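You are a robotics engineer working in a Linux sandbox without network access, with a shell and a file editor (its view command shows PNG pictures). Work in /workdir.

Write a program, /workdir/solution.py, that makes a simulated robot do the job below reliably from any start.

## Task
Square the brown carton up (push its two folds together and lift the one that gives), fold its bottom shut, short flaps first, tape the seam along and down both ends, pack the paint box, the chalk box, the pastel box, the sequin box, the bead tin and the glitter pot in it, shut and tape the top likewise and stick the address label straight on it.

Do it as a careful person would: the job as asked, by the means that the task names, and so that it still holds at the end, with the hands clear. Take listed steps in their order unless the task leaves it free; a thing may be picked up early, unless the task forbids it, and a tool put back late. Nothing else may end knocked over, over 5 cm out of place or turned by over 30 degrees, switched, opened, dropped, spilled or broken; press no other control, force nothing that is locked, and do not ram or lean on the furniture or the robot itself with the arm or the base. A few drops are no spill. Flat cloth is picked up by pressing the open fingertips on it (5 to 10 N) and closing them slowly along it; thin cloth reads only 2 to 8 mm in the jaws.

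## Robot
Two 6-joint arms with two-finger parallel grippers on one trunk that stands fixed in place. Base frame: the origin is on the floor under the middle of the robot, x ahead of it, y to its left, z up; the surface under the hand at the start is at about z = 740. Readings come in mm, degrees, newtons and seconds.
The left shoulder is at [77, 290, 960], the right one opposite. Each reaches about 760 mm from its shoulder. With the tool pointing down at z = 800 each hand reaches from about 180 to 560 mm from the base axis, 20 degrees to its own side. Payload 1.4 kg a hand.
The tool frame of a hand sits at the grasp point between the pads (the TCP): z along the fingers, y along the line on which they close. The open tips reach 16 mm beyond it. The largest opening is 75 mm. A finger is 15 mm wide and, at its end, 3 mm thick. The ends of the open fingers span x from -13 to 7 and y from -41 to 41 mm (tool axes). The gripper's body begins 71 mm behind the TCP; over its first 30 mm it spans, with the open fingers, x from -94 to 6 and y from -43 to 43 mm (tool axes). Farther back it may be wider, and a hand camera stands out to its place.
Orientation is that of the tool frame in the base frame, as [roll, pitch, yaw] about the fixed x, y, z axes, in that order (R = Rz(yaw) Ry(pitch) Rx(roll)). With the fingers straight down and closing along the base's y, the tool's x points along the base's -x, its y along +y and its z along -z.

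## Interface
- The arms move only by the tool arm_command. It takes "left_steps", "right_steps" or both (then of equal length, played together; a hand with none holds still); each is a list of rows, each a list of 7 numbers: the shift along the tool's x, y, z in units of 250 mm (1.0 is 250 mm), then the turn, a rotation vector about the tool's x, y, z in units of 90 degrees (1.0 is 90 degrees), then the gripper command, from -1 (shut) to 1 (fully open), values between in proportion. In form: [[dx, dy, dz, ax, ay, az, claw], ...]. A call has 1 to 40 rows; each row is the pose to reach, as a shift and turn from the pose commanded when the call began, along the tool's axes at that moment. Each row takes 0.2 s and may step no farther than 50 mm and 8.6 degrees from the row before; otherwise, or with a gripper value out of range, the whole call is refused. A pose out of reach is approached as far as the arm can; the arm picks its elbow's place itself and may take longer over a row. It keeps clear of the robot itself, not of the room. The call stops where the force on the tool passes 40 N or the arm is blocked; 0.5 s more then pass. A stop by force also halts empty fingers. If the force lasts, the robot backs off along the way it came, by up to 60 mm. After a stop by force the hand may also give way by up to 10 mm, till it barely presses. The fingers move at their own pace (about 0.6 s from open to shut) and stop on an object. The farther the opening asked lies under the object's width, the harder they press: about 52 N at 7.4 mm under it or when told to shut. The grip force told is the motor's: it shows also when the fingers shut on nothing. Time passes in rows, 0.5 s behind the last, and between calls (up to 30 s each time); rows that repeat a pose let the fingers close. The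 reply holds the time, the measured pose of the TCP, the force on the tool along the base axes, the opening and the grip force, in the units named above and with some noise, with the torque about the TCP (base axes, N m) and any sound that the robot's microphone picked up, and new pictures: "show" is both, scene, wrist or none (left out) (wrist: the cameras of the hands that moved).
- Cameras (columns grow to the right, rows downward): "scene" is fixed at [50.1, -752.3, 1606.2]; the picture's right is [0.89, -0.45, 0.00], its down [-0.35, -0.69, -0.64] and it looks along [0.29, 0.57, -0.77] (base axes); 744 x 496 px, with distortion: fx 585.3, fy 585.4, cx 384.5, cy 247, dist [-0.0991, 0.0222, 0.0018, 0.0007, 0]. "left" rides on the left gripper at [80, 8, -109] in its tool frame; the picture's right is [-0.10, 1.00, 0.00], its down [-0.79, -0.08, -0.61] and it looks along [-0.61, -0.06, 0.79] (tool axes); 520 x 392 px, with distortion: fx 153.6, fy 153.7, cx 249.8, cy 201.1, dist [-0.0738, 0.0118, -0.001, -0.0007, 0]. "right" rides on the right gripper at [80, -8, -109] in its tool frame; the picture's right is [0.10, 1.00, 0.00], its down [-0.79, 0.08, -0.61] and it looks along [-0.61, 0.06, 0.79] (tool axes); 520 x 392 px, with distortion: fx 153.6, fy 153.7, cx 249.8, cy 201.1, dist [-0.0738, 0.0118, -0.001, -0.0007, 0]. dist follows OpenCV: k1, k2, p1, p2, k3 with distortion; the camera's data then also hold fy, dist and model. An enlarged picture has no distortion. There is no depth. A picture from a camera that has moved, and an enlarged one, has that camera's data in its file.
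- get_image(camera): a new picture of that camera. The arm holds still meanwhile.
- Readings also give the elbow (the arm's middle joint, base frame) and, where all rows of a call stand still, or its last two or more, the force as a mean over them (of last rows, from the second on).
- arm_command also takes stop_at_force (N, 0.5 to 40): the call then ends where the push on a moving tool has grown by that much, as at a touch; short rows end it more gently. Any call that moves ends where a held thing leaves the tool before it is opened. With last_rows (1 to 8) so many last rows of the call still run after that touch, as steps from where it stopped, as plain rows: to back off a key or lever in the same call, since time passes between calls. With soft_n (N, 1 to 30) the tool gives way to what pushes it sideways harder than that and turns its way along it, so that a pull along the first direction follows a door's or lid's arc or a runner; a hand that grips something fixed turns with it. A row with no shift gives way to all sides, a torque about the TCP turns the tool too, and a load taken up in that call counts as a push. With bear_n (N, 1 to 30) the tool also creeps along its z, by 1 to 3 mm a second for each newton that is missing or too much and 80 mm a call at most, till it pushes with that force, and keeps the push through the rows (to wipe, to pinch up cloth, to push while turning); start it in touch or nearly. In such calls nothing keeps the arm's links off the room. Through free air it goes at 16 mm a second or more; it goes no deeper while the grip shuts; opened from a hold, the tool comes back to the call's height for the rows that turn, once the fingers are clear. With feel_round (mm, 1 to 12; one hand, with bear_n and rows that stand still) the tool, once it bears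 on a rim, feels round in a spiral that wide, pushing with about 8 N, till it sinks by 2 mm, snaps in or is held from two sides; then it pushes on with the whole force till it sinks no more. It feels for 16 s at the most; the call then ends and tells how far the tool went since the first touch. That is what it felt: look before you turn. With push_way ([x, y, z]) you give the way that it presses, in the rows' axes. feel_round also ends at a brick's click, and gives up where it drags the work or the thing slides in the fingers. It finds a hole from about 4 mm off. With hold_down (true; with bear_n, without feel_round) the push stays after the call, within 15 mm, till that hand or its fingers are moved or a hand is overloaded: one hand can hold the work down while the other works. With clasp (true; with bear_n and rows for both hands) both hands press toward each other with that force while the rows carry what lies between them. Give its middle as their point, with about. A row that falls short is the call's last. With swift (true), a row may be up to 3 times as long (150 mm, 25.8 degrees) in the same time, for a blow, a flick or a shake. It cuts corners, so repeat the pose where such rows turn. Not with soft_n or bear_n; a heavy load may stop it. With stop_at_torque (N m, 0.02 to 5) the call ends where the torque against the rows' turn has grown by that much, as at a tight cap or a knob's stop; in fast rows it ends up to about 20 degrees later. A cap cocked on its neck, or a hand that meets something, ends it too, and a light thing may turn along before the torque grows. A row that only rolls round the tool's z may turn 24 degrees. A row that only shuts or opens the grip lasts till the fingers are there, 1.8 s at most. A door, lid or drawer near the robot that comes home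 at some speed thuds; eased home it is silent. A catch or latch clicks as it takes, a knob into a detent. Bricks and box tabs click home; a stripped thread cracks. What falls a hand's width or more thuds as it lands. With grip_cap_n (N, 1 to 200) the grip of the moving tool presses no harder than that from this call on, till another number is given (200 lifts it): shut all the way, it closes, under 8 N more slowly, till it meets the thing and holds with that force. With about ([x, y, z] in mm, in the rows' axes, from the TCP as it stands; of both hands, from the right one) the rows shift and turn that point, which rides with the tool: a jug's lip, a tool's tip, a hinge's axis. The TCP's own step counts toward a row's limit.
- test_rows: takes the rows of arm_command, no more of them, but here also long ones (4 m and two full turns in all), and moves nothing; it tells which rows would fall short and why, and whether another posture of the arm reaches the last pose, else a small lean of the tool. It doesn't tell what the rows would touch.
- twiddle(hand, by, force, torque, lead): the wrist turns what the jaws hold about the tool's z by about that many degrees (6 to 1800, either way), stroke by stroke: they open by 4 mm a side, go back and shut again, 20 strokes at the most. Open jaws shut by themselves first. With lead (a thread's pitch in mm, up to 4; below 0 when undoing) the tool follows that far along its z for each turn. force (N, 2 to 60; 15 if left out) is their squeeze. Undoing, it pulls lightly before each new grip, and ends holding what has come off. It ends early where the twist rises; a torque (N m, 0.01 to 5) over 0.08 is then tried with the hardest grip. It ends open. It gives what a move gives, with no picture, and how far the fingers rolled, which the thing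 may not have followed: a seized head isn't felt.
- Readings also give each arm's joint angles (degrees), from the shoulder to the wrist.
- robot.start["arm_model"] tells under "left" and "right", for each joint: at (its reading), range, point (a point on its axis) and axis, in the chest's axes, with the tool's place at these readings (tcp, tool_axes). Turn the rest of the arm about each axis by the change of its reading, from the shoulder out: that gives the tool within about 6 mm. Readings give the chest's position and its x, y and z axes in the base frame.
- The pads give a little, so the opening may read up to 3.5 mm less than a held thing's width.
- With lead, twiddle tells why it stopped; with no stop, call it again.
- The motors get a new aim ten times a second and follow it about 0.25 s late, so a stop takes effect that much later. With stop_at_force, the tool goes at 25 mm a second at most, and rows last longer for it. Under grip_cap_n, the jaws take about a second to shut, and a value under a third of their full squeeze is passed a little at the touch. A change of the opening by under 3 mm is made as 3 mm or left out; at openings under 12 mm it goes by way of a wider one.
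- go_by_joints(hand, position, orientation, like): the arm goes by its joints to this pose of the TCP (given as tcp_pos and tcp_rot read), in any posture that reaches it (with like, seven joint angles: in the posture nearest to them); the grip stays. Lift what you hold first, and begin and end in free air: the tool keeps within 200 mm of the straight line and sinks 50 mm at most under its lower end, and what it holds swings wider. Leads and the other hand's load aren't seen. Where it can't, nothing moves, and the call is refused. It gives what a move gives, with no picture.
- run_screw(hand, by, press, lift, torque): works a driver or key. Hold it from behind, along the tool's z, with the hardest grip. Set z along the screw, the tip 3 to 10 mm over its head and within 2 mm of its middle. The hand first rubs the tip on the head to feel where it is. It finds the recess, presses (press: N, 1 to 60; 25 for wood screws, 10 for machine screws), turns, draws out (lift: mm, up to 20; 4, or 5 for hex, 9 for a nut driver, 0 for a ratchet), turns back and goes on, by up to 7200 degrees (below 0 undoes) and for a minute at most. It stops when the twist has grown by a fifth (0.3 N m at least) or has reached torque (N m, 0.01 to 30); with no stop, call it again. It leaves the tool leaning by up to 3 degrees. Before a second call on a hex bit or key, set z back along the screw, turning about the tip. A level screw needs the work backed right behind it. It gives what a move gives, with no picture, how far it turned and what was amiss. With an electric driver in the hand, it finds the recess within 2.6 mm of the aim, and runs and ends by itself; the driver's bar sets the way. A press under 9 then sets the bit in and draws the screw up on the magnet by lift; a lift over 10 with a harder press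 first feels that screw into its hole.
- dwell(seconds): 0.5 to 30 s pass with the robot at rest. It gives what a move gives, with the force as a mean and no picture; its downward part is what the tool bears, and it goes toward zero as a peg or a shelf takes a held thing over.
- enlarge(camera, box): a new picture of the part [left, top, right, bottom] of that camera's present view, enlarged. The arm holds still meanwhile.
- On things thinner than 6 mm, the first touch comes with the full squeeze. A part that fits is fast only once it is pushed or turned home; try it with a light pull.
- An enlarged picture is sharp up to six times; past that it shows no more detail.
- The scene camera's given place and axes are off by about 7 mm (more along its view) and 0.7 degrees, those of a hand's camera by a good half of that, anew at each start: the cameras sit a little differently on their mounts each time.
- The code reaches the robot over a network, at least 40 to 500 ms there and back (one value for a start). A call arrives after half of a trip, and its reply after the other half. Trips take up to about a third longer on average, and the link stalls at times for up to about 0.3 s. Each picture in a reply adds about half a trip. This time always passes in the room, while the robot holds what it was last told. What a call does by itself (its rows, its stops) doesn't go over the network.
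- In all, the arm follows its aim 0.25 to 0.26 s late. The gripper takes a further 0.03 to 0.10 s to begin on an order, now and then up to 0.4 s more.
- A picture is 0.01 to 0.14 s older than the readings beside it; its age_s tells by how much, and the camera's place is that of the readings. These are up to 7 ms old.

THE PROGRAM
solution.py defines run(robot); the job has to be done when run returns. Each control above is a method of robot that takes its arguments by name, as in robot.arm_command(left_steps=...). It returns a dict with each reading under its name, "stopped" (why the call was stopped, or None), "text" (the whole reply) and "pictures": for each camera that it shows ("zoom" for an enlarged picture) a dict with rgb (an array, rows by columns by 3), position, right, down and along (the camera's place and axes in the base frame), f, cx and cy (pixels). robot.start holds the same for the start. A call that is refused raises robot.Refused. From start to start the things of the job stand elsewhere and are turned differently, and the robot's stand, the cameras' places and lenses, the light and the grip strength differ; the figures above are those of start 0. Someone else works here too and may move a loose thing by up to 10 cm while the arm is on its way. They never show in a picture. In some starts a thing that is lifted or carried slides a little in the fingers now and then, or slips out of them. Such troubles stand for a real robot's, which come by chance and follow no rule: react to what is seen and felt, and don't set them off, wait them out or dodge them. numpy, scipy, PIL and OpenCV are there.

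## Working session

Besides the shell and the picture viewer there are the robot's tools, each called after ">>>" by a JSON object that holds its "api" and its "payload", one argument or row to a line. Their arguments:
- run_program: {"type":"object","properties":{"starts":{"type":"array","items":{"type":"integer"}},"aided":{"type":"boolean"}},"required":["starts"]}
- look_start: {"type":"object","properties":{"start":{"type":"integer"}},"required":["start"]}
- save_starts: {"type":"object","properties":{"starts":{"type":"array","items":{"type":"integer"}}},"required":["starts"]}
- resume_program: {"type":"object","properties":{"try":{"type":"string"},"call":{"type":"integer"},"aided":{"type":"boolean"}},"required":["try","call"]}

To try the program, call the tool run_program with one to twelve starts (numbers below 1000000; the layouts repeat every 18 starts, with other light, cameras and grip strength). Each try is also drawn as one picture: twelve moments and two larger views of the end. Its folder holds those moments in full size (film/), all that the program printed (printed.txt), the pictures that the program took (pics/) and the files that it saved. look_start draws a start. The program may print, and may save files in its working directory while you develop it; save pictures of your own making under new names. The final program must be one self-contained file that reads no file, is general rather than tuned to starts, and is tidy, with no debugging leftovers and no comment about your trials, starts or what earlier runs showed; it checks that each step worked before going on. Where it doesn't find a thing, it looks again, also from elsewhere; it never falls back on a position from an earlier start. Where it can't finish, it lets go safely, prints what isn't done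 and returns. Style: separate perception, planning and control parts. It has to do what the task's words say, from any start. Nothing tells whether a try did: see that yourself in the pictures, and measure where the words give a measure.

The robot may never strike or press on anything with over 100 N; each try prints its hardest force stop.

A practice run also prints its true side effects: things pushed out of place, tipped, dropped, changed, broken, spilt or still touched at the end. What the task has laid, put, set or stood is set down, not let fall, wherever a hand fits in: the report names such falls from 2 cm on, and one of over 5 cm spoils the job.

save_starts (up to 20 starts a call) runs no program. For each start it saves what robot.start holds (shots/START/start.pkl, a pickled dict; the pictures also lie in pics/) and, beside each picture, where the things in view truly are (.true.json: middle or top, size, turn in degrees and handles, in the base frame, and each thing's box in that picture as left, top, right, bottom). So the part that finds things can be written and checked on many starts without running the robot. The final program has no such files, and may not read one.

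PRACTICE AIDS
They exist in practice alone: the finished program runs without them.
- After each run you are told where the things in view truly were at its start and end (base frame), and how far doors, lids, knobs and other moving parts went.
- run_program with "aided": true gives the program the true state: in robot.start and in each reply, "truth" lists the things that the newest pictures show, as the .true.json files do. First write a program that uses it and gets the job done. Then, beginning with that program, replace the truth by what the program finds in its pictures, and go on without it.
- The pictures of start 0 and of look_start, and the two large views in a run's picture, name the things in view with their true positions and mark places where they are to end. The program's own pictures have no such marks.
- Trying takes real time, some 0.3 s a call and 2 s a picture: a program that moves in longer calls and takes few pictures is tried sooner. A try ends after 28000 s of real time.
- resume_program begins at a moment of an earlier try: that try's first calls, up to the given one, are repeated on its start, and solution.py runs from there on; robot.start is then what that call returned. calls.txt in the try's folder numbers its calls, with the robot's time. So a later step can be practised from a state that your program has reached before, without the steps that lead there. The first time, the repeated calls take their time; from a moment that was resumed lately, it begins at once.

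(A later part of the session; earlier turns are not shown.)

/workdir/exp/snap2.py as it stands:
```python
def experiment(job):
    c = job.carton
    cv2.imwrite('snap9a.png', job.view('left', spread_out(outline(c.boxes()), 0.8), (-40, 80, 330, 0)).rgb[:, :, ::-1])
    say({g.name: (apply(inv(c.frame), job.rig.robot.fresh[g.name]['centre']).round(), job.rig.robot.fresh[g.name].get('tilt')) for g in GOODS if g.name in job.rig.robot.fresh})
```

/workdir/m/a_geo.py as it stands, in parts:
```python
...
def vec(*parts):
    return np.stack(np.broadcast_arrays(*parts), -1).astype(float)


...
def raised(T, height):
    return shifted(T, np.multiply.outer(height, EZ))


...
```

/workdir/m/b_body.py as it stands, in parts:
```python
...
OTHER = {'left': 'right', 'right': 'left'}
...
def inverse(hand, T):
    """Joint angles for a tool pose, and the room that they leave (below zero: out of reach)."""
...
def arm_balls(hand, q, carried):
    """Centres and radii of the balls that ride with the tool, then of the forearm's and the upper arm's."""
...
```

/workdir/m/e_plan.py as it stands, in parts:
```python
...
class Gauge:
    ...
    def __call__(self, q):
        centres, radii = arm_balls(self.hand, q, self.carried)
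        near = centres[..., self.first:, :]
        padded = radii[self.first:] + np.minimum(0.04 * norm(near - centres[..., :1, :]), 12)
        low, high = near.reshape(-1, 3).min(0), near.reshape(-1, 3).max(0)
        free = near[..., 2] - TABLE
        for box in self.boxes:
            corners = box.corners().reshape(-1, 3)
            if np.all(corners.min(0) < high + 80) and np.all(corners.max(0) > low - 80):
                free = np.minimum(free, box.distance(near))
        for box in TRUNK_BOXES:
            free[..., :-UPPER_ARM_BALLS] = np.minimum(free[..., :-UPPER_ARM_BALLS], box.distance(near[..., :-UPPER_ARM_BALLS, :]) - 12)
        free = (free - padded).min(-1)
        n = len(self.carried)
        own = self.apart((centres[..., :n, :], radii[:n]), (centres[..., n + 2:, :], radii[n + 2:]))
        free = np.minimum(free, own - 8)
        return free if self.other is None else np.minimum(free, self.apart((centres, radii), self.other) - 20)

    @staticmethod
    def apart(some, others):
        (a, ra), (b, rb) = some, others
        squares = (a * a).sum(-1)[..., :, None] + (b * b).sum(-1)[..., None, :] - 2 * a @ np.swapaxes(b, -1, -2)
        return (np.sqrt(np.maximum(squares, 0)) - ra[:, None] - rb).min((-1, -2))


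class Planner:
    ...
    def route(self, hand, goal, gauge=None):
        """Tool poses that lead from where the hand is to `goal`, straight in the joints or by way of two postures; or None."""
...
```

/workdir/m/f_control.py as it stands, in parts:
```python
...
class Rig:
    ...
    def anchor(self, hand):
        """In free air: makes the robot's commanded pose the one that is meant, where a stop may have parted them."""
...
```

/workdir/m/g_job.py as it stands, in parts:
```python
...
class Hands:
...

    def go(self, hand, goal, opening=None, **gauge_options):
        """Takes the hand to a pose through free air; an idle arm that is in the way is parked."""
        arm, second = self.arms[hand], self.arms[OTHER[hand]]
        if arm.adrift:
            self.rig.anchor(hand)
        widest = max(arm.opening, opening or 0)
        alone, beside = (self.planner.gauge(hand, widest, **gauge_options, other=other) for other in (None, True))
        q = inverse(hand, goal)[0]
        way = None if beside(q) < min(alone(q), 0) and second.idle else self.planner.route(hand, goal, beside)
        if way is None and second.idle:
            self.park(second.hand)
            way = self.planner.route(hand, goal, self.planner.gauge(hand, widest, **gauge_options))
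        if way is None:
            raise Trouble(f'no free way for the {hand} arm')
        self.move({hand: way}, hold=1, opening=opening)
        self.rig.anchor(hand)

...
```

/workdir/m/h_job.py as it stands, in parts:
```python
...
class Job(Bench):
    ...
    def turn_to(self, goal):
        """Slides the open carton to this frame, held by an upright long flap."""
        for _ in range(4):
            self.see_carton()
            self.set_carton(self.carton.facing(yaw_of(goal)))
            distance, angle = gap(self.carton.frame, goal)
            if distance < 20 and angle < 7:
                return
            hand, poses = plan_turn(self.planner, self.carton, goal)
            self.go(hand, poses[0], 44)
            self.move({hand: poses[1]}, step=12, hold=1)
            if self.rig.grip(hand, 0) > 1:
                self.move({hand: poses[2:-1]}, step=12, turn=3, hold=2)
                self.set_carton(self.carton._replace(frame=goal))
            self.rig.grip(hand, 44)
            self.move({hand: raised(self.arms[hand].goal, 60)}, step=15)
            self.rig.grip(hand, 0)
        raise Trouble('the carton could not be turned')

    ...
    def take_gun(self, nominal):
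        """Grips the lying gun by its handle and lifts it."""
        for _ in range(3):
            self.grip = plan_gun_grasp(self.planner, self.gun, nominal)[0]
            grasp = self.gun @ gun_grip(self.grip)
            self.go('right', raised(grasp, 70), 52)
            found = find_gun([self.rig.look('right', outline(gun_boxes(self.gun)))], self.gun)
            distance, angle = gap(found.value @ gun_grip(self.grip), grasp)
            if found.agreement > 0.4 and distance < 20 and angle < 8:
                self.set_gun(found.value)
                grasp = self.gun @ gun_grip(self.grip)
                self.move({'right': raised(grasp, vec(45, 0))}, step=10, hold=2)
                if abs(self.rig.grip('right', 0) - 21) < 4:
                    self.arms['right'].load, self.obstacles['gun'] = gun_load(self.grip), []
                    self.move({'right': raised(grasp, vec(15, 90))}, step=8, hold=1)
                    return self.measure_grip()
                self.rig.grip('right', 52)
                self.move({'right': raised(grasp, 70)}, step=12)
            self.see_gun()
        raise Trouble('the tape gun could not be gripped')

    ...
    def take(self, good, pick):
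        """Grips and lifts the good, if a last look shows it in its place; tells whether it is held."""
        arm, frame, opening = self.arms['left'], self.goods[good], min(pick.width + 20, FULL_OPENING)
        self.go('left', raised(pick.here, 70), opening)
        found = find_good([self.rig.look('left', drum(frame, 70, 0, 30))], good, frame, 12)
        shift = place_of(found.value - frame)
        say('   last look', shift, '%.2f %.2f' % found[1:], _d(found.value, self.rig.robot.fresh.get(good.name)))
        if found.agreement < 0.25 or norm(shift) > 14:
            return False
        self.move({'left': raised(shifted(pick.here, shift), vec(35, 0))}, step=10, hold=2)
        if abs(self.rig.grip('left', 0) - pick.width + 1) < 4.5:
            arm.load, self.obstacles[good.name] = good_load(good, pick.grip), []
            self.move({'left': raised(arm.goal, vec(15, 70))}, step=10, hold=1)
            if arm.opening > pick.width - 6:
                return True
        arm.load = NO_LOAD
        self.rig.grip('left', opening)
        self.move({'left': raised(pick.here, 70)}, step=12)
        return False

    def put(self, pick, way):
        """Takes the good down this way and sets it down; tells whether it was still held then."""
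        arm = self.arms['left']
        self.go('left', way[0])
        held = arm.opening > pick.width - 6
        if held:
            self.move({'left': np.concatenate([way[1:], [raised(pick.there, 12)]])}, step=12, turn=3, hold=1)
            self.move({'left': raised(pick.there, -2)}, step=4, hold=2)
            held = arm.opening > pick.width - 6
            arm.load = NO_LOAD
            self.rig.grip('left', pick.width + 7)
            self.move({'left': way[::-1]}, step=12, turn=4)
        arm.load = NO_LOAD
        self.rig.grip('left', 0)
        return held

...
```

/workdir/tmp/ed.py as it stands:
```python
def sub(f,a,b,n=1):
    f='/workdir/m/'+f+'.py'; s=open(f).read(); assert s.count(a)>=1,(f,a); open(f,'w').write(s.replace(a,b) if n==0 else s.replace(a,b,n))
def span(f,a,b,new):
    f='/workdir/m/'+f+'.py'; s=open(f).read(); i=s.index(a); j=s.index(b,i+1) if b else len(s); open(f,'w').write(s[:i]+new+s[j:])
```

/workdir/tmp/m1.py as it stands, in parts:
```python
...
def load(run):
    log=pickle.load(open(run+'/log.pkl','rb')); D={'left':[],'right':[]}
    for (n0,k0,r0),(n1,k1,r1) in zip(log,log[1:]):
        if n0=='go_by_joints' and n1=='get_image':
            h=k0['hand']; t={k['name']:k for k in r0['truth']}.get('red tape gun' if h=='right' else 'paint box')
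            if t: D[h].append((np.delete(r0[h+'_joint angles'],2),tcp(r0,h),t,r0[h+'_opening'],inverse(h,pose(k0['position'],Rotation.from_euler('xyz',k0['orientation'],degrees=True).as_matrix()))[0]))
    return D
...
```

```bash
cd /workdir; cat m/e_plan2.py m/c_things.py; sed -n 78,110p m/h_job.py
```

```text
def blend(knots, marks, places):
    """Knots (stack, knot, value), given at `marks`, interpolated at `places`."""
    return np.einsum('kw,nkc->nwc', [np.interp(places, marks, one) for one in np.eye(len(marks))], knots)


def clearance(points, boxes):
    """The least distance from the points of each shape in a stack to any of the boxes."""
    return np.min([box.distance(points).min(-1) for box in boxes], 0)


# ------------------------------------------------------------------------------------------- squaring the carton up
LIFT_SHEARS, STOP_UNTIL = vec(14, 24, 34, 44), 104.0  # through which shears the right fold is lifted; up to which the left one is held


def plan_stop(planner, tube, lean):
    """The left tips over the table next to the left fold, on it, and out of the leaning tube's way."""
    points = vec(0, LENGTH / 2 + 4, 0) + vec(0, (25, 0, 40), (70, 0, 50))
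    gauge = planner.gauge('left', 0, touching=True, other=None)
    return planner.solve(gauge, lambda p: tube.frame @ tip_at(points, leaning(p[:, None])), (12, -lean, 0), (14, 6, 14), 'hold the left fold')[1]


def plan_lift(planner, tube):
    """The right tips over the table, on it, at the right fold, and then lifting that along its arc."""
    points = np.vstack([vec(0, -LENGTH / 2 - WIDTH + vec(-30, -14, 0), (60, 0, 0)),
                        vec(0, -LENGTH / 2 - WIDTH * cos(LIFT_SHEARS), WIDTH * sin(LIFT_SHEARS))])
    gauge = planner.gauge('right', 0, touching=True, other=None)
    return planner.solve(gauge, lambda p: tube.frame @ tip_at(points, leaning(p[:, None])), (5, 32, 0), (14, 4, 8), 'lift the right fold')[1]


def plan_shear(planner, tube, shears):
    """The right tips coming up to the right wall, then pushing it through these angles."""
    shears = np.r_[shears[0], shears[0], shears]
    points = apply(Tube(tube.frame, shears).short_wall(-1), (0, 18 - WIDTH, -4))
    points[:2] += rotate(tube.frame, ((0, -60, 50), (0, -35, 0)))
    nominal = vec(8, np.interp(shears, (50, 90, 130, 170), (65, 55, 35, 10)), 0)

    def build(p):
        return tip_at(points, tube.frame[:3, :3] @ leaning(nominal + blend(p.reshape(-1, 2, 3), (40, 140), shears)))

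    gauge = planner.gauge('right', 0, touching=True, without=['carton'], other=None)
    return planner.solve(gauge, build, np.zeros(6), (14, 6, 14, 14, 6, 14), 'push the right wall')[1]


# ------------------------------------------------------------------------------------- carrying between both hands
def plan_clasp(planner, hand, frames, rolls, half, spin, carton_at):
    """One hand's poses for carrying the carton between the fingertips, with a way in before and a way out behind.

    `frames` are level, midway between the tips and with y through them; the tips turn about that line by `rolls`.
    They keep their grip only while the fingers are nearly level.
    """
    s, ends = SIDE[hand], np.r_[0, 0, np.arange(len(frames)), -1, -1]
    frames, rolls = frames[ends], np.asarray(rolls, float)[ends]
    away = np.zeros((len(ends), 3))
    away[[0, 1, -2, -1]] = ((0, 50 * s, 60), (0, 25 * s, 0), (0, 25 * s, 0), (0, 50 * s, 60))
    places = np.clip(np.arange(len(ends)) - 2, 0, len(ends) - 5) / (len(ends) - 5)

    def build(p):
        ahead = sin(blend(p[:, 1:, None], np.linspace(0, 1, 4), places)[..., 0])
        fingers = unit(vec(ahead, -s * np.sqrt(1 - ahead ** 2), -0.235))
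        swing = np.cross(-s * EY, fingers)
        swing = from_rotvec((unit(swing) * np.degrees(np.arcsin(norm(swing)))[..., None]).reshape(-1, 3)).reshape(*ahead.shape, 3, 3)
        return frames @ tip_at(s * half * EY + away, swing @ aim(-s * EY, rotate(rot(EY, p[:, :1] + rolls), -EX)))

    gauge = planner.gauge(hand, 0, touching=True, without=['carton'], boxes=carton_at(frames, rolls), other=None)
    return planner.solve(gauge, build, (spin, 12, 12, 12, 12), (25, 13, 13, 13, 13), 'clasp the carton')[1]


# --------------------------------------------------------------------------------------------------- the flaps
def crease_torque(angles):
    """N mm that it takes to fold a flap on."""
    return np.interp(angles, (0, 15, 90, 150), (0, 240, 360, 370))


def plan_fold(planner, hand, carton, k, angles):
    """A hand coming up to flap k and folding it through these angles, and the forces for that."""
    angles = np.r_[angles[0], angles[0], angles]
    radii, side = np.interp(angles, (0, 90, 140), (68, 61, 58)), carton.side(k)
    flaps = carton.flap(k, angles)
    points = apply(flaps, vec(0, 4, radii))
    points[:2] += rotate(side, ((0, 35, 60), (0, 16, 4)))
    inward = heading(-side[:3, 1])
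    nominal = vec(0.5 * inward - 35 * SIDE[hand], np.interp(angles, (0, 90, 150), (22, 48, 72)), 0)
    middle = -(WIDTH if k % 2 else LENGTH) / 2
    others_half = Box.spanning(side, (-130, middle - 80, 0), (130, middle + 9, 220))
    others = [carton.flap_box(j) for j in range(4) if j % 2 != k % 2] + [others_half]

    def build(p):
        return tip_at(points, tool_axes(nominal + blend(p.reshape(-1, 3, 3), (0, 75, 150), angles)))

    gauge = planner.gauge(hand, 0, touching=True, without=['carton'], boxes=carton.wall_boxes() + others + [carton.flap_box(k, angles)], other=None)
    poses = planner.solve(gauge, build, np.zeros(9), (16, 9, 25) * 3, 'fold a flap')[1]
    return poses, -flaps[:, :3, 1] * (crease_torque(angles) / radii)[:, None]


def plan_turn(planner, carton, goal):
    """A hand that takes the carton by an upright long flap, and its poses: above, on the flap, along the way, above."""
    frames = between(carton.frame, goal, np.r_[0, np.linspace(0, 1, 7), 1])
    above, options = vec(60, *np.zeros(7), 60), []
    for hand, k, way in itertools.product(HANDS, (1, 3), (0, 180)):
        flap = frames @ inv(carton.frame) @ carton.flap(k)

        def build(p, flap=flap, way=way):
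            return raised(flap @ pose(vec(p[:, :1], 0, FLAP - 10), leaning(vec(p[:, 1:], 0, way))), above)

        best, margin = planner.choose(planner.gauge(hand, 40, without=['carton'], other=None), build, (0, 0), (40, 20))
        options.append((min(margin, 12) - 0.05 * norm(best), hand, build(best[None])[0]))
    merit, hand, poses = max(options, key=lambda option: option[0])
    if merit < -5:
        raise Trouble('neither arm has room to turn the carton')
    return hand, poses


def plan_seam_hold(planner, carton, first):
    """The left hand's open fingers over both long flaps, then pressing them from the angle `first` to flat; with openings and forces."""
    angles = np.r_[first, np.linspace(first, 90, 6)]
    radius = max(70.0, (WIDTH / 2 + 3 - FULL_OPENING / 2) / sin(first))
    radii = np.interp(angles, (first, 90), (radius, 70))
    points = apply(inv(carton.frame) @ carton.flap(3, angles), vec(0, 4, radii))
    openings = np.minimum(2 * points[:, 0], FULL_OPENING)
    points = vec(0, 10, points[:, 2] + 45 * (np.arange(7) == 0))

    def build(p):
        return carton.frame @ tip_at(points, tool_axes(vec(p[:, :1], blend(p[:, 1:, None], (45, 90), angles)[..., 0], 0)))

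    gauge = planner.gauge('left', FULL_OPENING, touching=True, without=['carton'], boxes=carton.wall_boxes(), other=None)
    poses = planner.solve(gauge, build, (-88, 50, 60), (3, 6, 6), 'hold the seam')[1]
    return poses, openings, 2 * crease_torque(angles) * 1.1 / radii * sin(angles)


def plan_press(planner, hand, frame, points, angles, other=None):
    """Closed fingertips that reach these points of a frame, and the places above them, in one posture near `angles`."""
    points = np.asarray(points, float)
    places = np.concatenate([points + 35 * EZ, points])
    gauge = planner.gauge(hand, 0, touching=True, other=other)
    poses = planner.solve(gauge, lambda p: frame @ tip_at(places, tool_axes(p[:, None])), angles, (20, 6, 30), 'press on the carton', least=-12)[1]
    return poses[len(points):]


# ------------------------------------------------------------------------------------------------------ the tape gun
TAPING_GRIP, TURNING_GRIP = vec(-192, -2, 3, 180), vec(-190, -2, 10, 0)
UPRIGHT, LEANING = 88.0, 36.0  # the handle's slope at the first and at the last end of the seam
DOWN_THE_ENDS = 52.0


def gun_load(grip):
    local = inv(gun_grip(grip))
    return Load(np.column_stack([apply_each(local, GUN_BALLS[:, :3]), GUN_BALLS[:, 3]]), apply(local, GUN_CENTRE), GUN_WEIGHT)


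def taping_pose(carton, y, z, slope):
    """The gun's frame with its roller across the seam at y, z from the middle of the carton's top."""
    x = -vec(0, cos(slope), sin(slope))
    return carton.frame @ pose(vec(0, y, carton.top + np.asarray(z, float)), aim(np.broadcast_to(-EX, x.shape), x))


def slope_at(y):
    return np.interp(y, (-76, 95), (UPRIGHT, LEANING))


def taping_yaw(carton, station):
    """How the carton has to stand for the gun to pass between the left arm and the robot's trunk."""
    return 45.0 if carton.middle == ON_FLAPS else float(np.interp(station[0], (390, 425), (22, 31)))


def plan_gun_grasp(planner, gun, grip):
    """The easiest grip near this one for the lying gun, and the margin that it leaves."""
    def build(p):
        return raised(gun @ gun_grip(grip + p * (0, 0, 1, 0))[:, None], vec(70, 0))

    best, margin = planner.choose(planner.gauge('right', 50, touching=True, without=['gun'], other=None), build, (0,), (1.5,), rounds=2)
    return grip + best * vec(0, 0, 1, 0), margin


def plan_gun_place(planner, gun, keep_clear):
    """A place near this one where the lying gun can be taken with either grip."""
    gauge = planner.gauge('right', 50, touching=True, without=['gun', 'carton'], other=None)
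    boxes = keep_clear + [box for name, some in planner.obstacles.items() if name not in ('gun', 'carton') for box in some]
    handle, balls = pose((TAPING_GRIP[0], 32.5, 0)), GUN_BALLS[:, :3]
    rightmost = apply_each(gun, balls)[:, 1].min()

    def frames(p):
        return lying(p, GUN_LYING) @ inv(handle)

    def build(p):
        return raised(frames(p)[:, None] @ gun_grip([TAPING_GRIP, TURNING_GRIP] * 2), vec(0, 0, 70, 70))

    def cost(poses):
        points = apply_each(poses[:, 0] @ inv(gun_grip(TAPING_GRIP)), balls)
        free = np.min([(box.distance(points) - GUN_BALLS[:, 3]).min(-1) for box in boxes], 0)
        return np.maximum(25 - free, 0) + 0.5 * np.maximum(rightmost - 70 - points[..., 1].min(-1), 0)

    here = flat_place(gun @ handle)
    return frames(planner.solve(gauge, build, here + (0, 0, 25), (40, 40, 30), 'turn the tape gun', cost, 0)[0])


# ---------------------------------------------------------------------------------------------------- the goods
# The goods go in two piles, to either side of the seam and clear of the short flaps' swing.
PILES = {1: ('paint box', 'sequin box', 'bead tin'), -1: ('chalk box', 'pastel box', 'glitter pot')}
Pick = namedtuple('Pick', 'here there grip width margin')  # the tool at both ends and in the good's frame; the width it holds


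def packed_pose(carton, good, tilt=0.0):
    """Where a good belongs in the carton; tilted inward about its lower edge, it leaves the hand room at the wall."""
    side, names = next((side, names) for side, names in PILES.items() if good.name in names)
    below = names[:names.index(good.name)]
    height = 2 * CARD + sum(other.size[2] for other in GOODS if other.name in below)
    edge = pose(side * good.size[1] / 2 * EY)
    return carton.frame @ level_pose(side * (37 - len(below)), 0, height, 90) @ turned(edge, EX, -side * tilt) @ inv(edge)


def good_load(good, grip):
    length, width, height = good.size
    centres = vec(np.linspace(-1, 1, 3) * (length - width + 20) / 2, 0, height / 2)
    return Load(np.column_stack([apply_each(inv(grip), centres), np.full(3, width / 2 + 2)]), np.zeros(3), 0.6)


def plan_pick(planner, good, frame, destination, freely=False):
    """How the left hand takes a good to its destination. With `freely` it may lean far, and the good may land turned.

    A box may be taken either way round and a round good from any side; the fingers lean only along the faces that they hold.
    """
    length, width, height = good.size
    options = []
    for here, there in itertools.product(range(0, 360, 90 if good.round or (freely and length < 65) else 180), (0, 180)):
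        across = length if here % 180 else width
        slide = 0 if good.round or here % 180 else (length - 45) / 3

        def grips(p, here=here, slide=slide):
            turn = level_pose(0, 0, 0, here + good.round * p[..., 2])
            return turn, pose(vec(np.clip(p[..., 0], -slide, slide), 0, FINGERTIP[2] + 0.3 * height), leaning(vec(p[..., 1], 0, 0)))

        def build(p, there=there, grips=grips):
            turn, grip = grips(p)
            ends = np.stack([frame @ turn @ grip, turned(destination, EZ, there + p[:, 3]) @ grip], 1)
            return raised(ends[:, [0, 0, 1, 1]], vec(0, 70, 0, 60 if freely else 35))

        gauge = planner.gauge('left', across + 8, touching=True, without=[good.name, 'packed'], other=None)
        best, margin = planner.choose(gauge, build, np.zeros(4), (8, 30, 30, 50) if freely else (8, 6, 30, 2), rounds=5)
        options.append(Pick(*build(best[None])[0, [0, 2]], np.matmul(*grips(best)), across, margin))
    return max(options, key=lambda pick: min(pick.margin, 6) - 5 * norm(pick.here[:2, 2]))


def plan_way_in(planner, pick, carton):
    """Poses from over the upright flaps down to just over the good's place; high up, the hand has to lean outward."""
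    heights = np.linspace(TABLE + carton.middle + ON_FLAPS + 22 - (pick.there @ inv(pick.grip))[2, 3], 30, 7)
    outward = unit(place_of(pick.there)[:2] - shoulder('left')[:2])

    def build(p):
        knots = np.concatenate([np.zeros((len(p), 1, 4)), p.reshape(-1, 2, 4)], 1)
        k = blend(knots, heights[[-1, 3, 0]], heights)
        return pose(place_of(pick.there) + vec(k[..., 0], k[..., 1], heights), rot(EY, -k[..., 2]) @ rot(EX, k[..., 3]) @ pick.there[:3, :3])

    centre = np.r_[0, 0, 6 * outward, 0, 0, 18 * outward]
    return planner.solve(planner.gauge('left', pick.width + 7, other=None), build, centre, (10, 10, 6, 6, 20, 20, 12, 12), 'reach into the carton', least=-10)[1]


# ---------------------------------------------------------------------------------------------------- the label
LABEL_FROM_SEAM = 41.0


def label_tool(label, x, z, pitch):
    """The right tool lying on its side, in line with the label."""
    return label @ pose(vec(x, 0, z), tool_axes(vec(0, pitch, 90)))


def plan_station(planner, sheet):
    """Where the carton is to stand while it is worked on."""
    places = vec(min(sheet[0, 3] - 148, 425), np.arange(-120, -39, 10), TABLE + 10)
    goods = [box for good in GOODS for box in planner.obstacles[good.name]]
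    free = np.minimum(clearance(places[:, None], goods), 185) + 0.5 * np.minimum(clearance(places[:, None], planner.obstacles['gun']), 300)
    return places[np.argmax(free - 0.1 * np.abs(places[:, 1] + 100)), :2]


def packing_place(station, sheet):
    """The station, or a place nearer to the robot, where the left hand reaches upright into the carton."""
    x, y, _ = shoulder('left')
    return vec(np.clip(x + np.sqrt(485 ** 2 - (y - station[1]) ** 2), sheet[0, 3] - 330, station[0]), station[1])


def plan_staging(planner, good):
    """A free place near the left arm for a good that lies too far away to be taken upright."""
    places = np.array([(x, y, TABLE + 10) for x in range(330, 520, 20) for y in range(130, 400, 20)], float)
    free = clearance(places[:, None], [box for name, some in planner.obstacles.items() if name != good.name for box in some])
    place = places[np.argmax(np.minimum(free, 110) - 0.1 * norm(places[:, :2] - (430, 270)))]
    return level_pose(*place[:2], TABLE, 0)


# ========================================================================================= the things of the job
TABLE = 740.0
LENGTH, WIDTH, WALL, FLAP, CARD = 240.0, 170.0, 101.0, 85.0, 3.5  # the carton, between its creases
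SHEET_WIDTH, SHEET_HEIGHT, SHEET_LEAN, SHEET_FOOT = 420.0, 297.0, 30.0, TABLE + 1


def sheet_plane(x, y, yaw, lean=SHEET_LEAN, z=SHEET_FOOT):
    """The instruction sheet's frame: from the middle of its foot, x to the right, y up the sheet, z out of it."""
    return pose(vec(x, y, z), rot(EZ, yaw) @ rot(EY, lean) @ aim(-EX, -EY))


def sheet_corners(plane):
    return apply_each(plane, vec((-0.5, 0.5, 0.5, -0.5), (0, 0, 1, 1), 0) * (SHEET_WIDTH, SHEET_HEIGHT, 0))


def sheet_boxes(plane):
    """The sheet with its prop, and the room's wall behind it."""
    wall = place_of(plane)[0] + 190
    return [Box.spanning(plane, (-SHEET_WIDTH / 2, 0, -120), (SHEET_WIDTH / 2, SHEET_HEIGHT, 2)),
            Box.spanning(pose(), (wall, -1500, 0), (wall + 500, 1500, 2000))]


# ---------------------------------------------------------------------------------------------------- the carton
LONG_HINGE, SHORT_HINGE = 51.5, 47.5  # from the walls' middle to the creases of the long and the short flaps
ON_FLAPS, ON_BOTTOM = LONG_HINGE + FLAP, LONG_HINGE + CARD / 2  # height of the walls' middle over the table


class Tube(namedtuple('Tube', 'frame shear')):
    """The carton lying on a long wall, flat (shear 0) to square (90). The frame is under that wall's middle, x along the tube."""

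    def short_wall(self, side):
        """From its lower fold the wall runs along -y."""
        return self.frame @ pose(vec(0, side * LENGTH / 2, CARD / 2 + CARD * cos(self.shear) * (side > 0)), rot(EX, -self.shear))

    def boxes(self):
        long, short = vec(LONG_HINGE + FLAP, LENGTH / 2, CARD / 2), vec(SHORT_HINGE + FLAP, WIDTH / 2, CARD / 2)
        left, right = (self.short_wall(side) @ pose(-WIDTH / 2 * EY) for side in (1, -1))
        roof = pose(apply(left, -WIDTH / 2 * EY), self.frame[..., :3, :3]) @ pose(-LENGTH / 2 * EY)
        return [Box(raised(self.frame, CARD / 2), long), Box(roof, long), Box(left, short), Box(right, short)]


class Carton(namedtuple('Carton', 'frame middle flaps')):
    """The carton standing. The frame is on the table, y along the seam; `middle` is the height of the walls' middle.

    Sides are numbered 0 to 3: +y (short), -x (long), -y (short), +x (long). `flaps` are the upper flaps' angles, 0 upright.
    """

    @property
    def top(self):
        return self.middle + LONG_HINGE + CARD / 2

    def side(self, k):
        """The frame at the middle of a side's upper crease: y outward, z up."""
        out, up = (WIDTH / 2, LONG_HINGE) if k % 2 else (LENGTH / 2, SHORT_HINGE)
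        return turned(self.frame, EZ, 90 * k) @ pose((0, out, self.middle + up))

    def flap(self, k, angle=None):
        """The frame at a flap's crease: y out of its outer face, z toward its edge."""
        return turned(self.side(k), EX, self.flaps[..., k] if angle is None else angle)

    def flap_box(self, k, angle=None):
        half = (LENGTH if k % 2 else WIDTH - 8) / 2 - 1
        return Box.spanning(self.flap(k, angle), (-half, -CARD / 2, 0), (half, CARD / 2, FLAP))

    def wall_boxes(self):
        halves = [(LENGTH if k % 2 else WIDTH) / 2 + CARD / 2 for k in range(4)]
        walls = [Box.spanning(self.side(k), (-h, -CARD / 2, -self.middle - (LONG_HINGE if k % 2 else SHORT_HINGE)), (h, CARD / 2, 0))
                 for k, h in enumerate(halves)]
        return walls + [Box.spanning(self.frame, (-WIDTH / 2, -LENGTH / 2, 0), (WIDTH / 2, LENGTH / 2, 2 * CARD))] * (self.middle < ON_FLAPS)

    def boxes(self):
        return self.wall_boxes() + [self.flap_box(k) for k in range(4)]

    def facing(self, yaw):
        """The same carton, described by whichever of its two frames is nearer to this yaw."""
        if abs(wrap(yaw_of(self.frame) - yaw)) <= 90:
            return self
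        return Carton(turned(self.frame, EZ, 180), self.middle, np.roll(self.flaps, 2))


# ------------------------------------------------------------------------------- the goods, the gun and the label
def drum(frame, radius, low, high):
    """Corners of a cylinder about a frame's z."""
    angles = np.arange(0, 360, 15)[:, None]
    return apply_each(frame, vec(radius * cos(angles), radius * sin(angles), vec(low, high)).reshape(-1, 3))


class Good(namedtuple('Good', 'name size round tint')):
    """One of the things to be packed. Its frame is under its middle, x along its length."""

    def box(self, frame):
        return Box(raised(frame, self.size[2] / 2), vec(*self.size) / 2)

    def solid(self, frame, more=0.0):
        length, width, height = self.size
        if self.round:
            return drum(frame, width / 2 + more, 0, height)
        return Box(raised(frame, height / 2), vec(length + 2 * more, width + 2 * more, height) / 2).corners()


GOODS = [Good('paint box', (90, 45, 28), False, (-0.6, -0.45)), Good('chalk box', (85, 52, 22), False, (-0.5, 0.46)),
         Good('pastel box', (75, 48, 20), False, (0.56, -0.75)), Good('sequin box', (60, 45, 24), False, (0.36, 0.56)),
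         Good('bead tin', (52, 52, 24), True, (0.16, -1.1)), Good('glitter pot', (42, 42, 32), True, (0.48, 0.24))]

# The gun's frame is at the roller's middle: x from the handle to the roller, y toward the roll, z along the roller.
GUN_LYING, ROLLER, TAPE_WIDTH = 29.0, 12.0, 50.0  # the frame's height when it lies; the roller's radius
ROLL, ROLL_RADIUS, HUB, HUB_RADIUS = pose((-107, 60, 0)), 53.5, pose((-107, 60, 26)), 35.0
HANDLE = ((-294, 22, -15), (-169, 43, 15))
GUN_CENTRE, GUN_WEIGHT = vec(-110, 42, -4), 3.7
GUN_BALLS = np.array([(0, 0, z, 13) for z in (-17, 0, 17)] + [(-30, 20, z, 17) for z in (-15, 12)]
                     + [(-107 + 30 * cos(a), 60 + 30 * sin(a), 0, 32) for a in range(0, 360, 45)]
                     + [(x, 32.5, 0, 18) for x in range(-280, -170, 25)], float)


def gun_grip(p):
    """The tool in the gun's frame, from its place along and across the handle, its lean to the roller and its turn."""
    p = np.asarray(p, float)
    return pose(vec(p[..., 0], 32.5, p[..., 1]), leaning(vec(p[..., 2], 0, p[..., 3])))


def gun_boxes(frame):
    return [Box.spanning(frame, *span) for span in (HANDLE, ((-160, 22, -29), (-53, 95, 27)), ((-143, 5, -29), (-70, 112, 27)),
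                                                    ((-60, -12, -29), (12, 40, 27)))]


# The label's frame is at its middle, x along its length and away from the end that stands out over the feeder.
LABEL_LENGTH, LABEL_WIDTH, FEEDER_HEIGHT = 114.0, 76.0, 75.0


def label_corners(frame):
    return apply_each(frame, vec((-1, 1, 1, -1), (-1, -1, 1, 1), 0) * (LABEL_LENGTH / 2, LABEL_WIDTH / 2, 0))


def feeder_box(label):
    return Box.spanning(label, (-27, -60, -FEEDER_HEIGHT), (91, 60, -1))


        plans = {hand: plan_clasp(self.planner, hand, frames, rolls, half, spin, carton_at) for hand in HANDS}
        for hand in HANDS:
            self.go(hand, plans[hand][0], 0)
        self.move({hand: plans[hand][1] for hand in HANDS}, step=15)
        squeeze = {hand: -SIDE[hand] * (6 + weight / 2) * frames[:, :3, 1] for hand in HANDS}
        self.move({hand: Path.through(plans[hand][2], squeeze[hand][0]) for hand in HANDS}, step=5, hold=2)
        gripped = abs(norm(self.arms['left'].tip - self.arms['right'].tip) - 2 * half) < 12
        if gripped:
            self.move({hand: Path.through(plans[hand][3:-3], squeeze[hand][1:-1] + EZ * weight / 2) for hand in HANDS}, step=10, turn=4)
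            self.move({hand: Path.through(plans[hand][-3], squeeze[hand][-1]) for hand in HANDS}, step=5, hold=2)
        out = [-2, -1] if gripped else [1, 0]
        self.move({hand: plans[hand][out] for hand in HANDS}, step=8)
        return gripped

    def stand_up(self):
        self.station = plan_station(self.planner, self.sheet)
        for attempt in range(3):
            if attempt:
                self.square_up()
            grasp = self.tube.frame @ pose(vec(0, -cos(self.tube.shear), sin(self.tube.shear)) * WIDTH / 2 + EZ * CARD / 2)
            goal = level_pose(*self.station, TABLE, SHORT_YAW)
            frames = np.concatenate([raised(grasp, vec(0, 25)), raised(goal, vec(*[175] * 7, ON_FLAPS + 8, ON_FLAPS - 3))])
            size = vec(ON_FLAPS, (LENGTH + CARD) / 2, (WIDTH + CARD) / 2)
            if self.carry(frames, np.r_[0, 0, np.linspace(0, 92, 7), 92, 92], size[1], (-size, size), -35):
                self.set_carton(Carton(goal, ON_FLAPS, np.zeros(4)))
                return self.see_carton()
        raise Trouble('the carton could not be taken by its ends')

    def turn_over(self):
        """Rolls the carton end over end, held by its long walls near the open end; its weight takes it the last of the way."""
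        height = ON_FLAPS - FLIP_OFFSET
        size = vec((LENGTH + CARD) / 2, (WIDTH + CARD) / 2)
        for _ in range(3):
```

```bash
cd /workdir; ./py - <<'E'
from ed import *
sub('e_plan.py','''        free = np.minimum(free, own - 8)
        return free if self.other is None else np.minimum(free, self.apart((centres, radii), self.other) - 20)
''','''        free = np.minimum(free, own - 8)
        return free if self.other is None else np.minimum(free, self.from_other(q))

    def from_other(self, q):
        return self.apart(arm_balls(self.hand, q, self.carried), self.other) - 20
''')
span('g_job.py','    def go(self','        if way is None and second.idle:','''    def go(self, hand, poses, opening=None, **gauge_options):
        """Takes the hand through free air to a pose, or to the first of several. An idle arm that is in their way is parked."""
        arm, second, poses = self.arms[hand], self.arms[OTHER[hand]], np.reshape(poses, (-1, 4, 4))
        if arm.adrift:
            self.rig.anchor(hand)
        goal, widest = poses[0], max(arm.opening, opening or 0)
        gauge = self.planner.gauge(hand, widest, **gauge_options)
        way = None if second.idle and gauge.from_other(inverse(hand, poses)[0]).min() < 0 else self.planner.route(hand, goal, gauge)
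''')
sub('h_job.py','self.go(hand, poses[0], 44)','self.go(hand, poses, 44)')
sub('h_job.py',"self.go('left', raised(pick.here, 70), opening)","self.go('left', raised(pick.here, vec(70, 0)), opening)")
sub('h_job.py',"self.go('left', way[0])","self.go('left', np.concatenate([way, [pick.there]]))")
sub('h_job.py',"self.go('right', raised(grasp, 70), 52)","self.go('right', raised(grasp, vec(70, 0)), 52)")
E
sed -n 26,48p m/g_job.py; cat ed.py; R=61:8 U=14 ./mk exp/snap2.py
```

```text
    def move(self, paths, **options):
        stopped = self.rig.move(paths, **options)
        if stopped:
            raise Trouble(f'a move was stopped: {stopped}')

    def go(self, hand, goal, opening=None, **gauge_options):
        """Takes the hand to a pose through free air; an idle arm that is in the way is parked."""
        arm, second = self.arms[hand], self.arms[OTHER[hand]]
        if arm.adrift:
            self.rig.anchor(hand)
        widest = max(arm.opening, opening or 0)
        alone, beside = (self.planner.gauge(hand, widest, **gauge_options, other=other) for other in (None, True))
        q = inverse(hand, goal)[0]
        way = None if beside(q) < min(alone(q), 0) and second.idle else self.planner.route(hand, goal, beside)
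        if way is None and second.idle:
            self.park(second.hand)
            way = self.planner.route(hand, goal, self.planner.gauge(hand, widest, **gauge_options))
        if way is None:
            raise Trouble(f'no free way for the {hand} arm')
        self.move({hand: way}, hold=1, opening=opening)
        self.rig.anchor(hand)

def sub(f,a,b,n=1):
    f='/workdir/m/'+f+'.py'; s=open(f).read(); assert s.count(a)>=1,(f,a); open(f,'w').write(s.replace(a,b) if n==0 else s.replace(a,b,n))
def span(f,a,b,new):
    f='/workdir/m/'+f+'.py'; s=open(f).read(); i=s.index(a); j=s.index(b,i+1) if b else len(s); open(f,'w').write(s[:i]+new+s[j:])
resume 061_start4 356
22:29:14Traceback (most recent call last):
  File "<stdin>", line 2, in <module>
  File "/workdir/ed.py", line 2, in sub
    f='/workdir/m/'+f+'.py'; s=open(f).read(); assert s.count(a)>=1,(f,a); open(f,'w').write(s.replace(a,b) if n==0 else s.replace(a,b,n))
                               ~~~~^^^
FileNotFoundError: [Errno 2] No such file or directory: '/workdir/m/e_plan.py.py'
```

```bash
cd /workdir; ./py - <<'E'
from ed import *
sub('e_plan','''        free = np.minimum(free, own - 8)
        return free if self.other is None else np.minimum(free, self.apart((centres, radii), self.other) - 20)
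''','''        free = np.minimum(free, own - 8)
        return free if self.other is None else np.minimum(free, self.from_other(q))

    def from_other(self, q):
        return self.apart(arm_balls(self.hand, q, self.carried), self.other) - 20
''')
span('g_job','    def go(self','        if way is None and second.idle:','''    def go(self, hand, poses, opening=None, **gauge_options):
        """Takes the hand through free air to a pose, or to the first of several. An idle arm that is in their way is parked."""
        arm, second, poses = self.arms[hand], self.arms[OTHER[hand]], np.reshape(poses, (-1, 4, 4))
        if arm.adrift:
            self.rig.anchor(hand)
        goal, widest = poses[0], max(arm.opening, opening or 0)
        gauge = self.planner.gauge(hand, widest, **gauge_options)
        way = None if second.idle and gauge.from_other(inverse(hand, poses)[0]).min() < 0 else self.planner.route(hand, goal, gauge)
''')
sub('h_job','self.go(hand, poses[0], 44)','self.go(hand, poses, 44)')
sub('h_job',"self.go('left', raised(pick.here, 70), opening)","self.go('left', raised(pick.here, vec(70, 0)), opening)")
sub('h_job',"self.go('left', way[0])","self.go('left', np.concatenate([way, [pick.there]]))")
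sub('h_job',"self.go('right', raised(grasp, 70), 52)","self.go('right', raised(grasp, vec(70, 0)), 52)")
E
R=61:8 U=14 ./mk exp/snap2.py
```

```text
resume 061_start4 356
22:29:25
```

>>> {"api": "resume_program", "payload": {
  "try": "061_start4",
  "call": 356,
  "aided": true
}}

```text
start 4: the program ran to its end; ended at 812 s after 29 calls; force stops 0; side effects: paint box was let fall 4 cm into its place; picture: runs/063_start4/film.png
truly, at the start (base frame, mm): brown carton middle [441.0, -61.0, 742.0], turned -110.0 degrees; paint box middle [465.0, 187.0, 754.0], turned 158.0 degrees; brown carton inside top [400.0, -45.0, 828.0], turned -110.0 degrees; chalk box middle [345.0, 187.0, 751.0], turned -102.0 degrees; pastel box middle [447.0, 299.0, 750.0], turned -51.0 degrees; sequin box middle [589.0, 113.0, 752.0], turned 129.0 degrees; bead tin middle [569.0, 216.0, 752.0], turned -116.0 degrees; glitter pot middle [677.0, 190.0, 756.0], turned 167.0 degrees; address label middle [681.0, -525.0, 815.0], turned -95.0 degrees; wooden gift tray middle [350.0, 480.0, 755.0], turned -90.0 degrees; round tape measure middle [394.0, 658.0, 752.0], turned 90.0 degrees; brown carton back bottom flap middle [294.0, -187.0, 752.0], turned to 0.0 degrees (shut 90.0, open 0.0); ribbon roll middle [220.0, 658.0, 753.0], turned 90.0 degrees; needle case middle [451.0, 658.0, 763.0], turned 90.0 degrees; brown carton right bottom flap middle [285.0, -221.0, 745.0], turned to -0.0 degrees (shut 90.0, open 0.0); brown carton back wall middle [382.0, -220.0, 752.0], turned to 178.0 degrees (shut 90.0, open 0.0)
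truly, at the end (base frame, mm): brown carton middle [476.0, -93.0, 792.0], turned -117.0 degrees; paint box middle [465.0, 186.0, 754.0], turned 159.0 degrees; brown carton inside top [399.0, -54.0, 748.0], turned -117.0 degrees; chalk box middle [345.0, 187.0, 751.0], turned -102.0 degrees; pastel box middle [447.0, 299.0, 750.0], turned -51.0 degrees; sequin box middle [589.0, 113.0, 752.0], turned 129.0 degrees; bead tin middle [569.0, 216.0, 752.0], turned -116.0 degrees; glitter pot middle [677.0, 190.0, 756.0], turned 167.0 degrees; address label middle [681.0, -525.0, 815.0], turned -95.0 degrees; brown carton left wall middle [454.0, 56.0, 792.0], turned to 90.8 degrees (shut 90.0, open 0.0); brown carton left top flap middle [454.0, 56.0, 882.0], turned to -0.0 degrees (shut 90.0, open 0.0); brown carton left bottom flap middle [434.0, 18.0, 747.0], turned to 91.6 degrees (shut 90.0, open 0.0); brown carton right top flap middle [345.0, -161.0, 882.0], turned to -0.0 degrees (shut 90.0, open 0.0); brown carton back wall middle [322.0, -12.0, 792.0], turned to 89.2 degrees (shut 90.0, open 0.0); brown carton back top flap middle [322.0, -12.0, 886.0], turned to -0.3 degrees (shut 90.0, open 0.0); brown carton back bottom flap middle [361.0, -32.0, 742.0], turned to 90.0 degrees (shut 90.0, open 0.0)
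truly, parts that move: brown carton back bottom flap turns from 90 (shut) to 0 (open) degrees: 0 at the start, 0 to 90 on the way, 90 at the end; brown carton right bottom flap turns from 90 (shut) to 0 (open) degrees: -0 at the start, -0 to 92.2 on the way, 91.9 at the end; brown carton back wall turns from 90 (shut) to 0 (open) degrees: 178 at the start, 89.2 to 178 on the way, 89.2 at the end; brown carton right top flap turns from 90 (shut) to 0 (open) degrees: -0 at the start, -0 to -0 on the way, -0 at the end; brown carton left top flap turns from 90 (shut) to 0 (open) degrees: -0 at the start, -0 to -0 on the way, -0 at the end; brown carton back top flap turns from 90 (shut) to 0 (open) degrees: 1.4 at the start, -0.3 to 1.4 on the way, -0.3 at the end; brown carton front top flap turns from 90 (shut) to 0 (open) degrees: 0.7 at the start, 0.7 to 0.7 on the way, 0.7 at the end; brown carton right wall turns from 90 (shut) to 0 (open) degrees: 90.8 at the start, 90.8 to 90.8 on the way, 90.8 at the end
EXC ~~~~~^^^^^^^^^^^^^^^^^^^^^^^^^^^^^^^^^^^^^^^^^^^^^^^^^^^^^^^^^^
  File "solution.py", line 1591, in move
    raise Trouble(f'a move was stopped: {stopped}')
<run_path>.Trouble: a move was stopped: stopped in row 9 (left hand): the held thing left the tool; the commanded pose is now the measured one
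```

```bash
cd /workdir; W=260 ./L; cat L; ./py - <<'E'
import pickle,numpy as np
np.set_printoptions(precision=2,suppress=True,linewidth=200)
L=pickle.load(open('runs/063_start4/log.pkl','rb'))
for n,name,kw,r in L[-7:]:
    print(n,name,{k:(len(v) if 'steps' in k else v) for k,v in kw.items()},r.get('left_tcp_pos'),r.get('left_opening'),r.get('left_grasp_force'),r.get('stopped'))
E
```

```text
runs/063_start4
== 8 pack the paint box call 356 t 752 real 0
 SEE 360 carton [404.1 -47.3 -4.2] [0 0 0 0] | front [492.0, -56.0, 792.0] yaw -94.0 tilt 90 mid [406 -47.5 792 ] yaw -4.2 bt:1 ft:1 lb:92 lt:-0 lw:91 rb:92 rt:-0
 SEE 372 carton [397.7 -50.5 -26.8] [0 0 0 0] | front [476.0, -93.0, 792.0] yaw -117.0 tilt 90 mid [399 -52.5 792 ] yaw -26.9 bb:90 bt:-0 ft:1 lt:-0 lw:91 rb:92 rt:-0
 fit [461 188 157] 0.25 0.94
 fit [460 186 155] 0.40 0.81
 fit [462 186 157] 0.55 0.95
 SEE 380 good paint box [461.7 186 157.2] err [-3.3 -1 -0.8]
 pick 2.1644300429443035 45 [1.3 -0.5 -57 ]
 fit [462 188 158] 0.52 0.97
 last look [0.6 1.7 0 ] 0.52 0.97 [-2.6 0.7 0.2]
 ! 385 arm_command stopped in row 9 (left hand): the held thing left the tool; the commanded pose is now the measured one
Traceback (most recent call last):
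 File "solution.py", line 2241, in run
 steps[k][1]()
 ~~~~~~~~~~~^^
 File "solution.py", line 1778, in <lambda>
 + [(f'pack the {good.name}', lambda good=good: self.pack(good)) for good in GOODS]
 ~~~~~~~~~^^^^^^
 File "solution.py", line 2092, in pack
 elif self.take(good, pick) and self.put(pick, plan_way_in(self.planner, pick, self.carton)):
 ~~~~~~~~~^^^^^^^^^^^^
 File "solution.py", line 2117, in take
 self.move({'left': raised(arm.goal, vec(15, 70))}, step=10, hold=1)
 ~~~~~~~~~^^^^^^^^^^^^^^^^^^^^^^^^^^^^^^^^^^^^^^^^^^^^^^^^^^^^^^^^^^
 File "solution.py", line 1591, in move
 raise Trouble(f'a move was stopped: {stopped}')
<run_path>.Trouble: a move was stopped: stopped in row 9 (left hand): the held thing left the tool; the commanded pose is now the measured one

== end call 385 t 812 real 53 views 9
#!/bin/bash
# ./L [pattern-to-start] : dev.txt of the last run(s)
cd /workdir; d=$(ls -d runs/* | tail -1); [ -n "$RUN" ] && d=$(ls -d runs/$RUN*|head -1); echo $d
if [ -n "$1" ]; then sed -n "/$1/,\$p" $d/dev.txt; else cat $d/dev.txt; fi | sed 's/\. / /g; s/\.\]/]/g; s/  */ /g; s/\[ /[/g' | cut -c1-${W:-170} | head -${N:-70}
379 arm_command {'left_steps': 10} [437.3, 179.6, 949.7] 0.0 37.9 None
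380 enlarge {'camera': 'left', 'box': [163, 44, 342, 180]} None None None None
381 arm_command {'left_steps': 8} [465.4, 182.0, 839.6] 65.0 0.1 None
382 enlarge {'camera': 'left', 'box': [176, 94, 326, 206]} None None None None
383 arm_command {'left_steps': 10} [469.0, 182.9, 772.6] 65.0 0.0 None
384 arm_command {'left_steps': 4} [468.1, 183.1, 771.8] 44.2 55.4 None
385 arm_command {'left_steps': 9} [466.0, 183.7, 834.7] 0.0 32.3 stopped in row 9 (left hand): the held thing left the tool; the commanded pose is now the measured one
```

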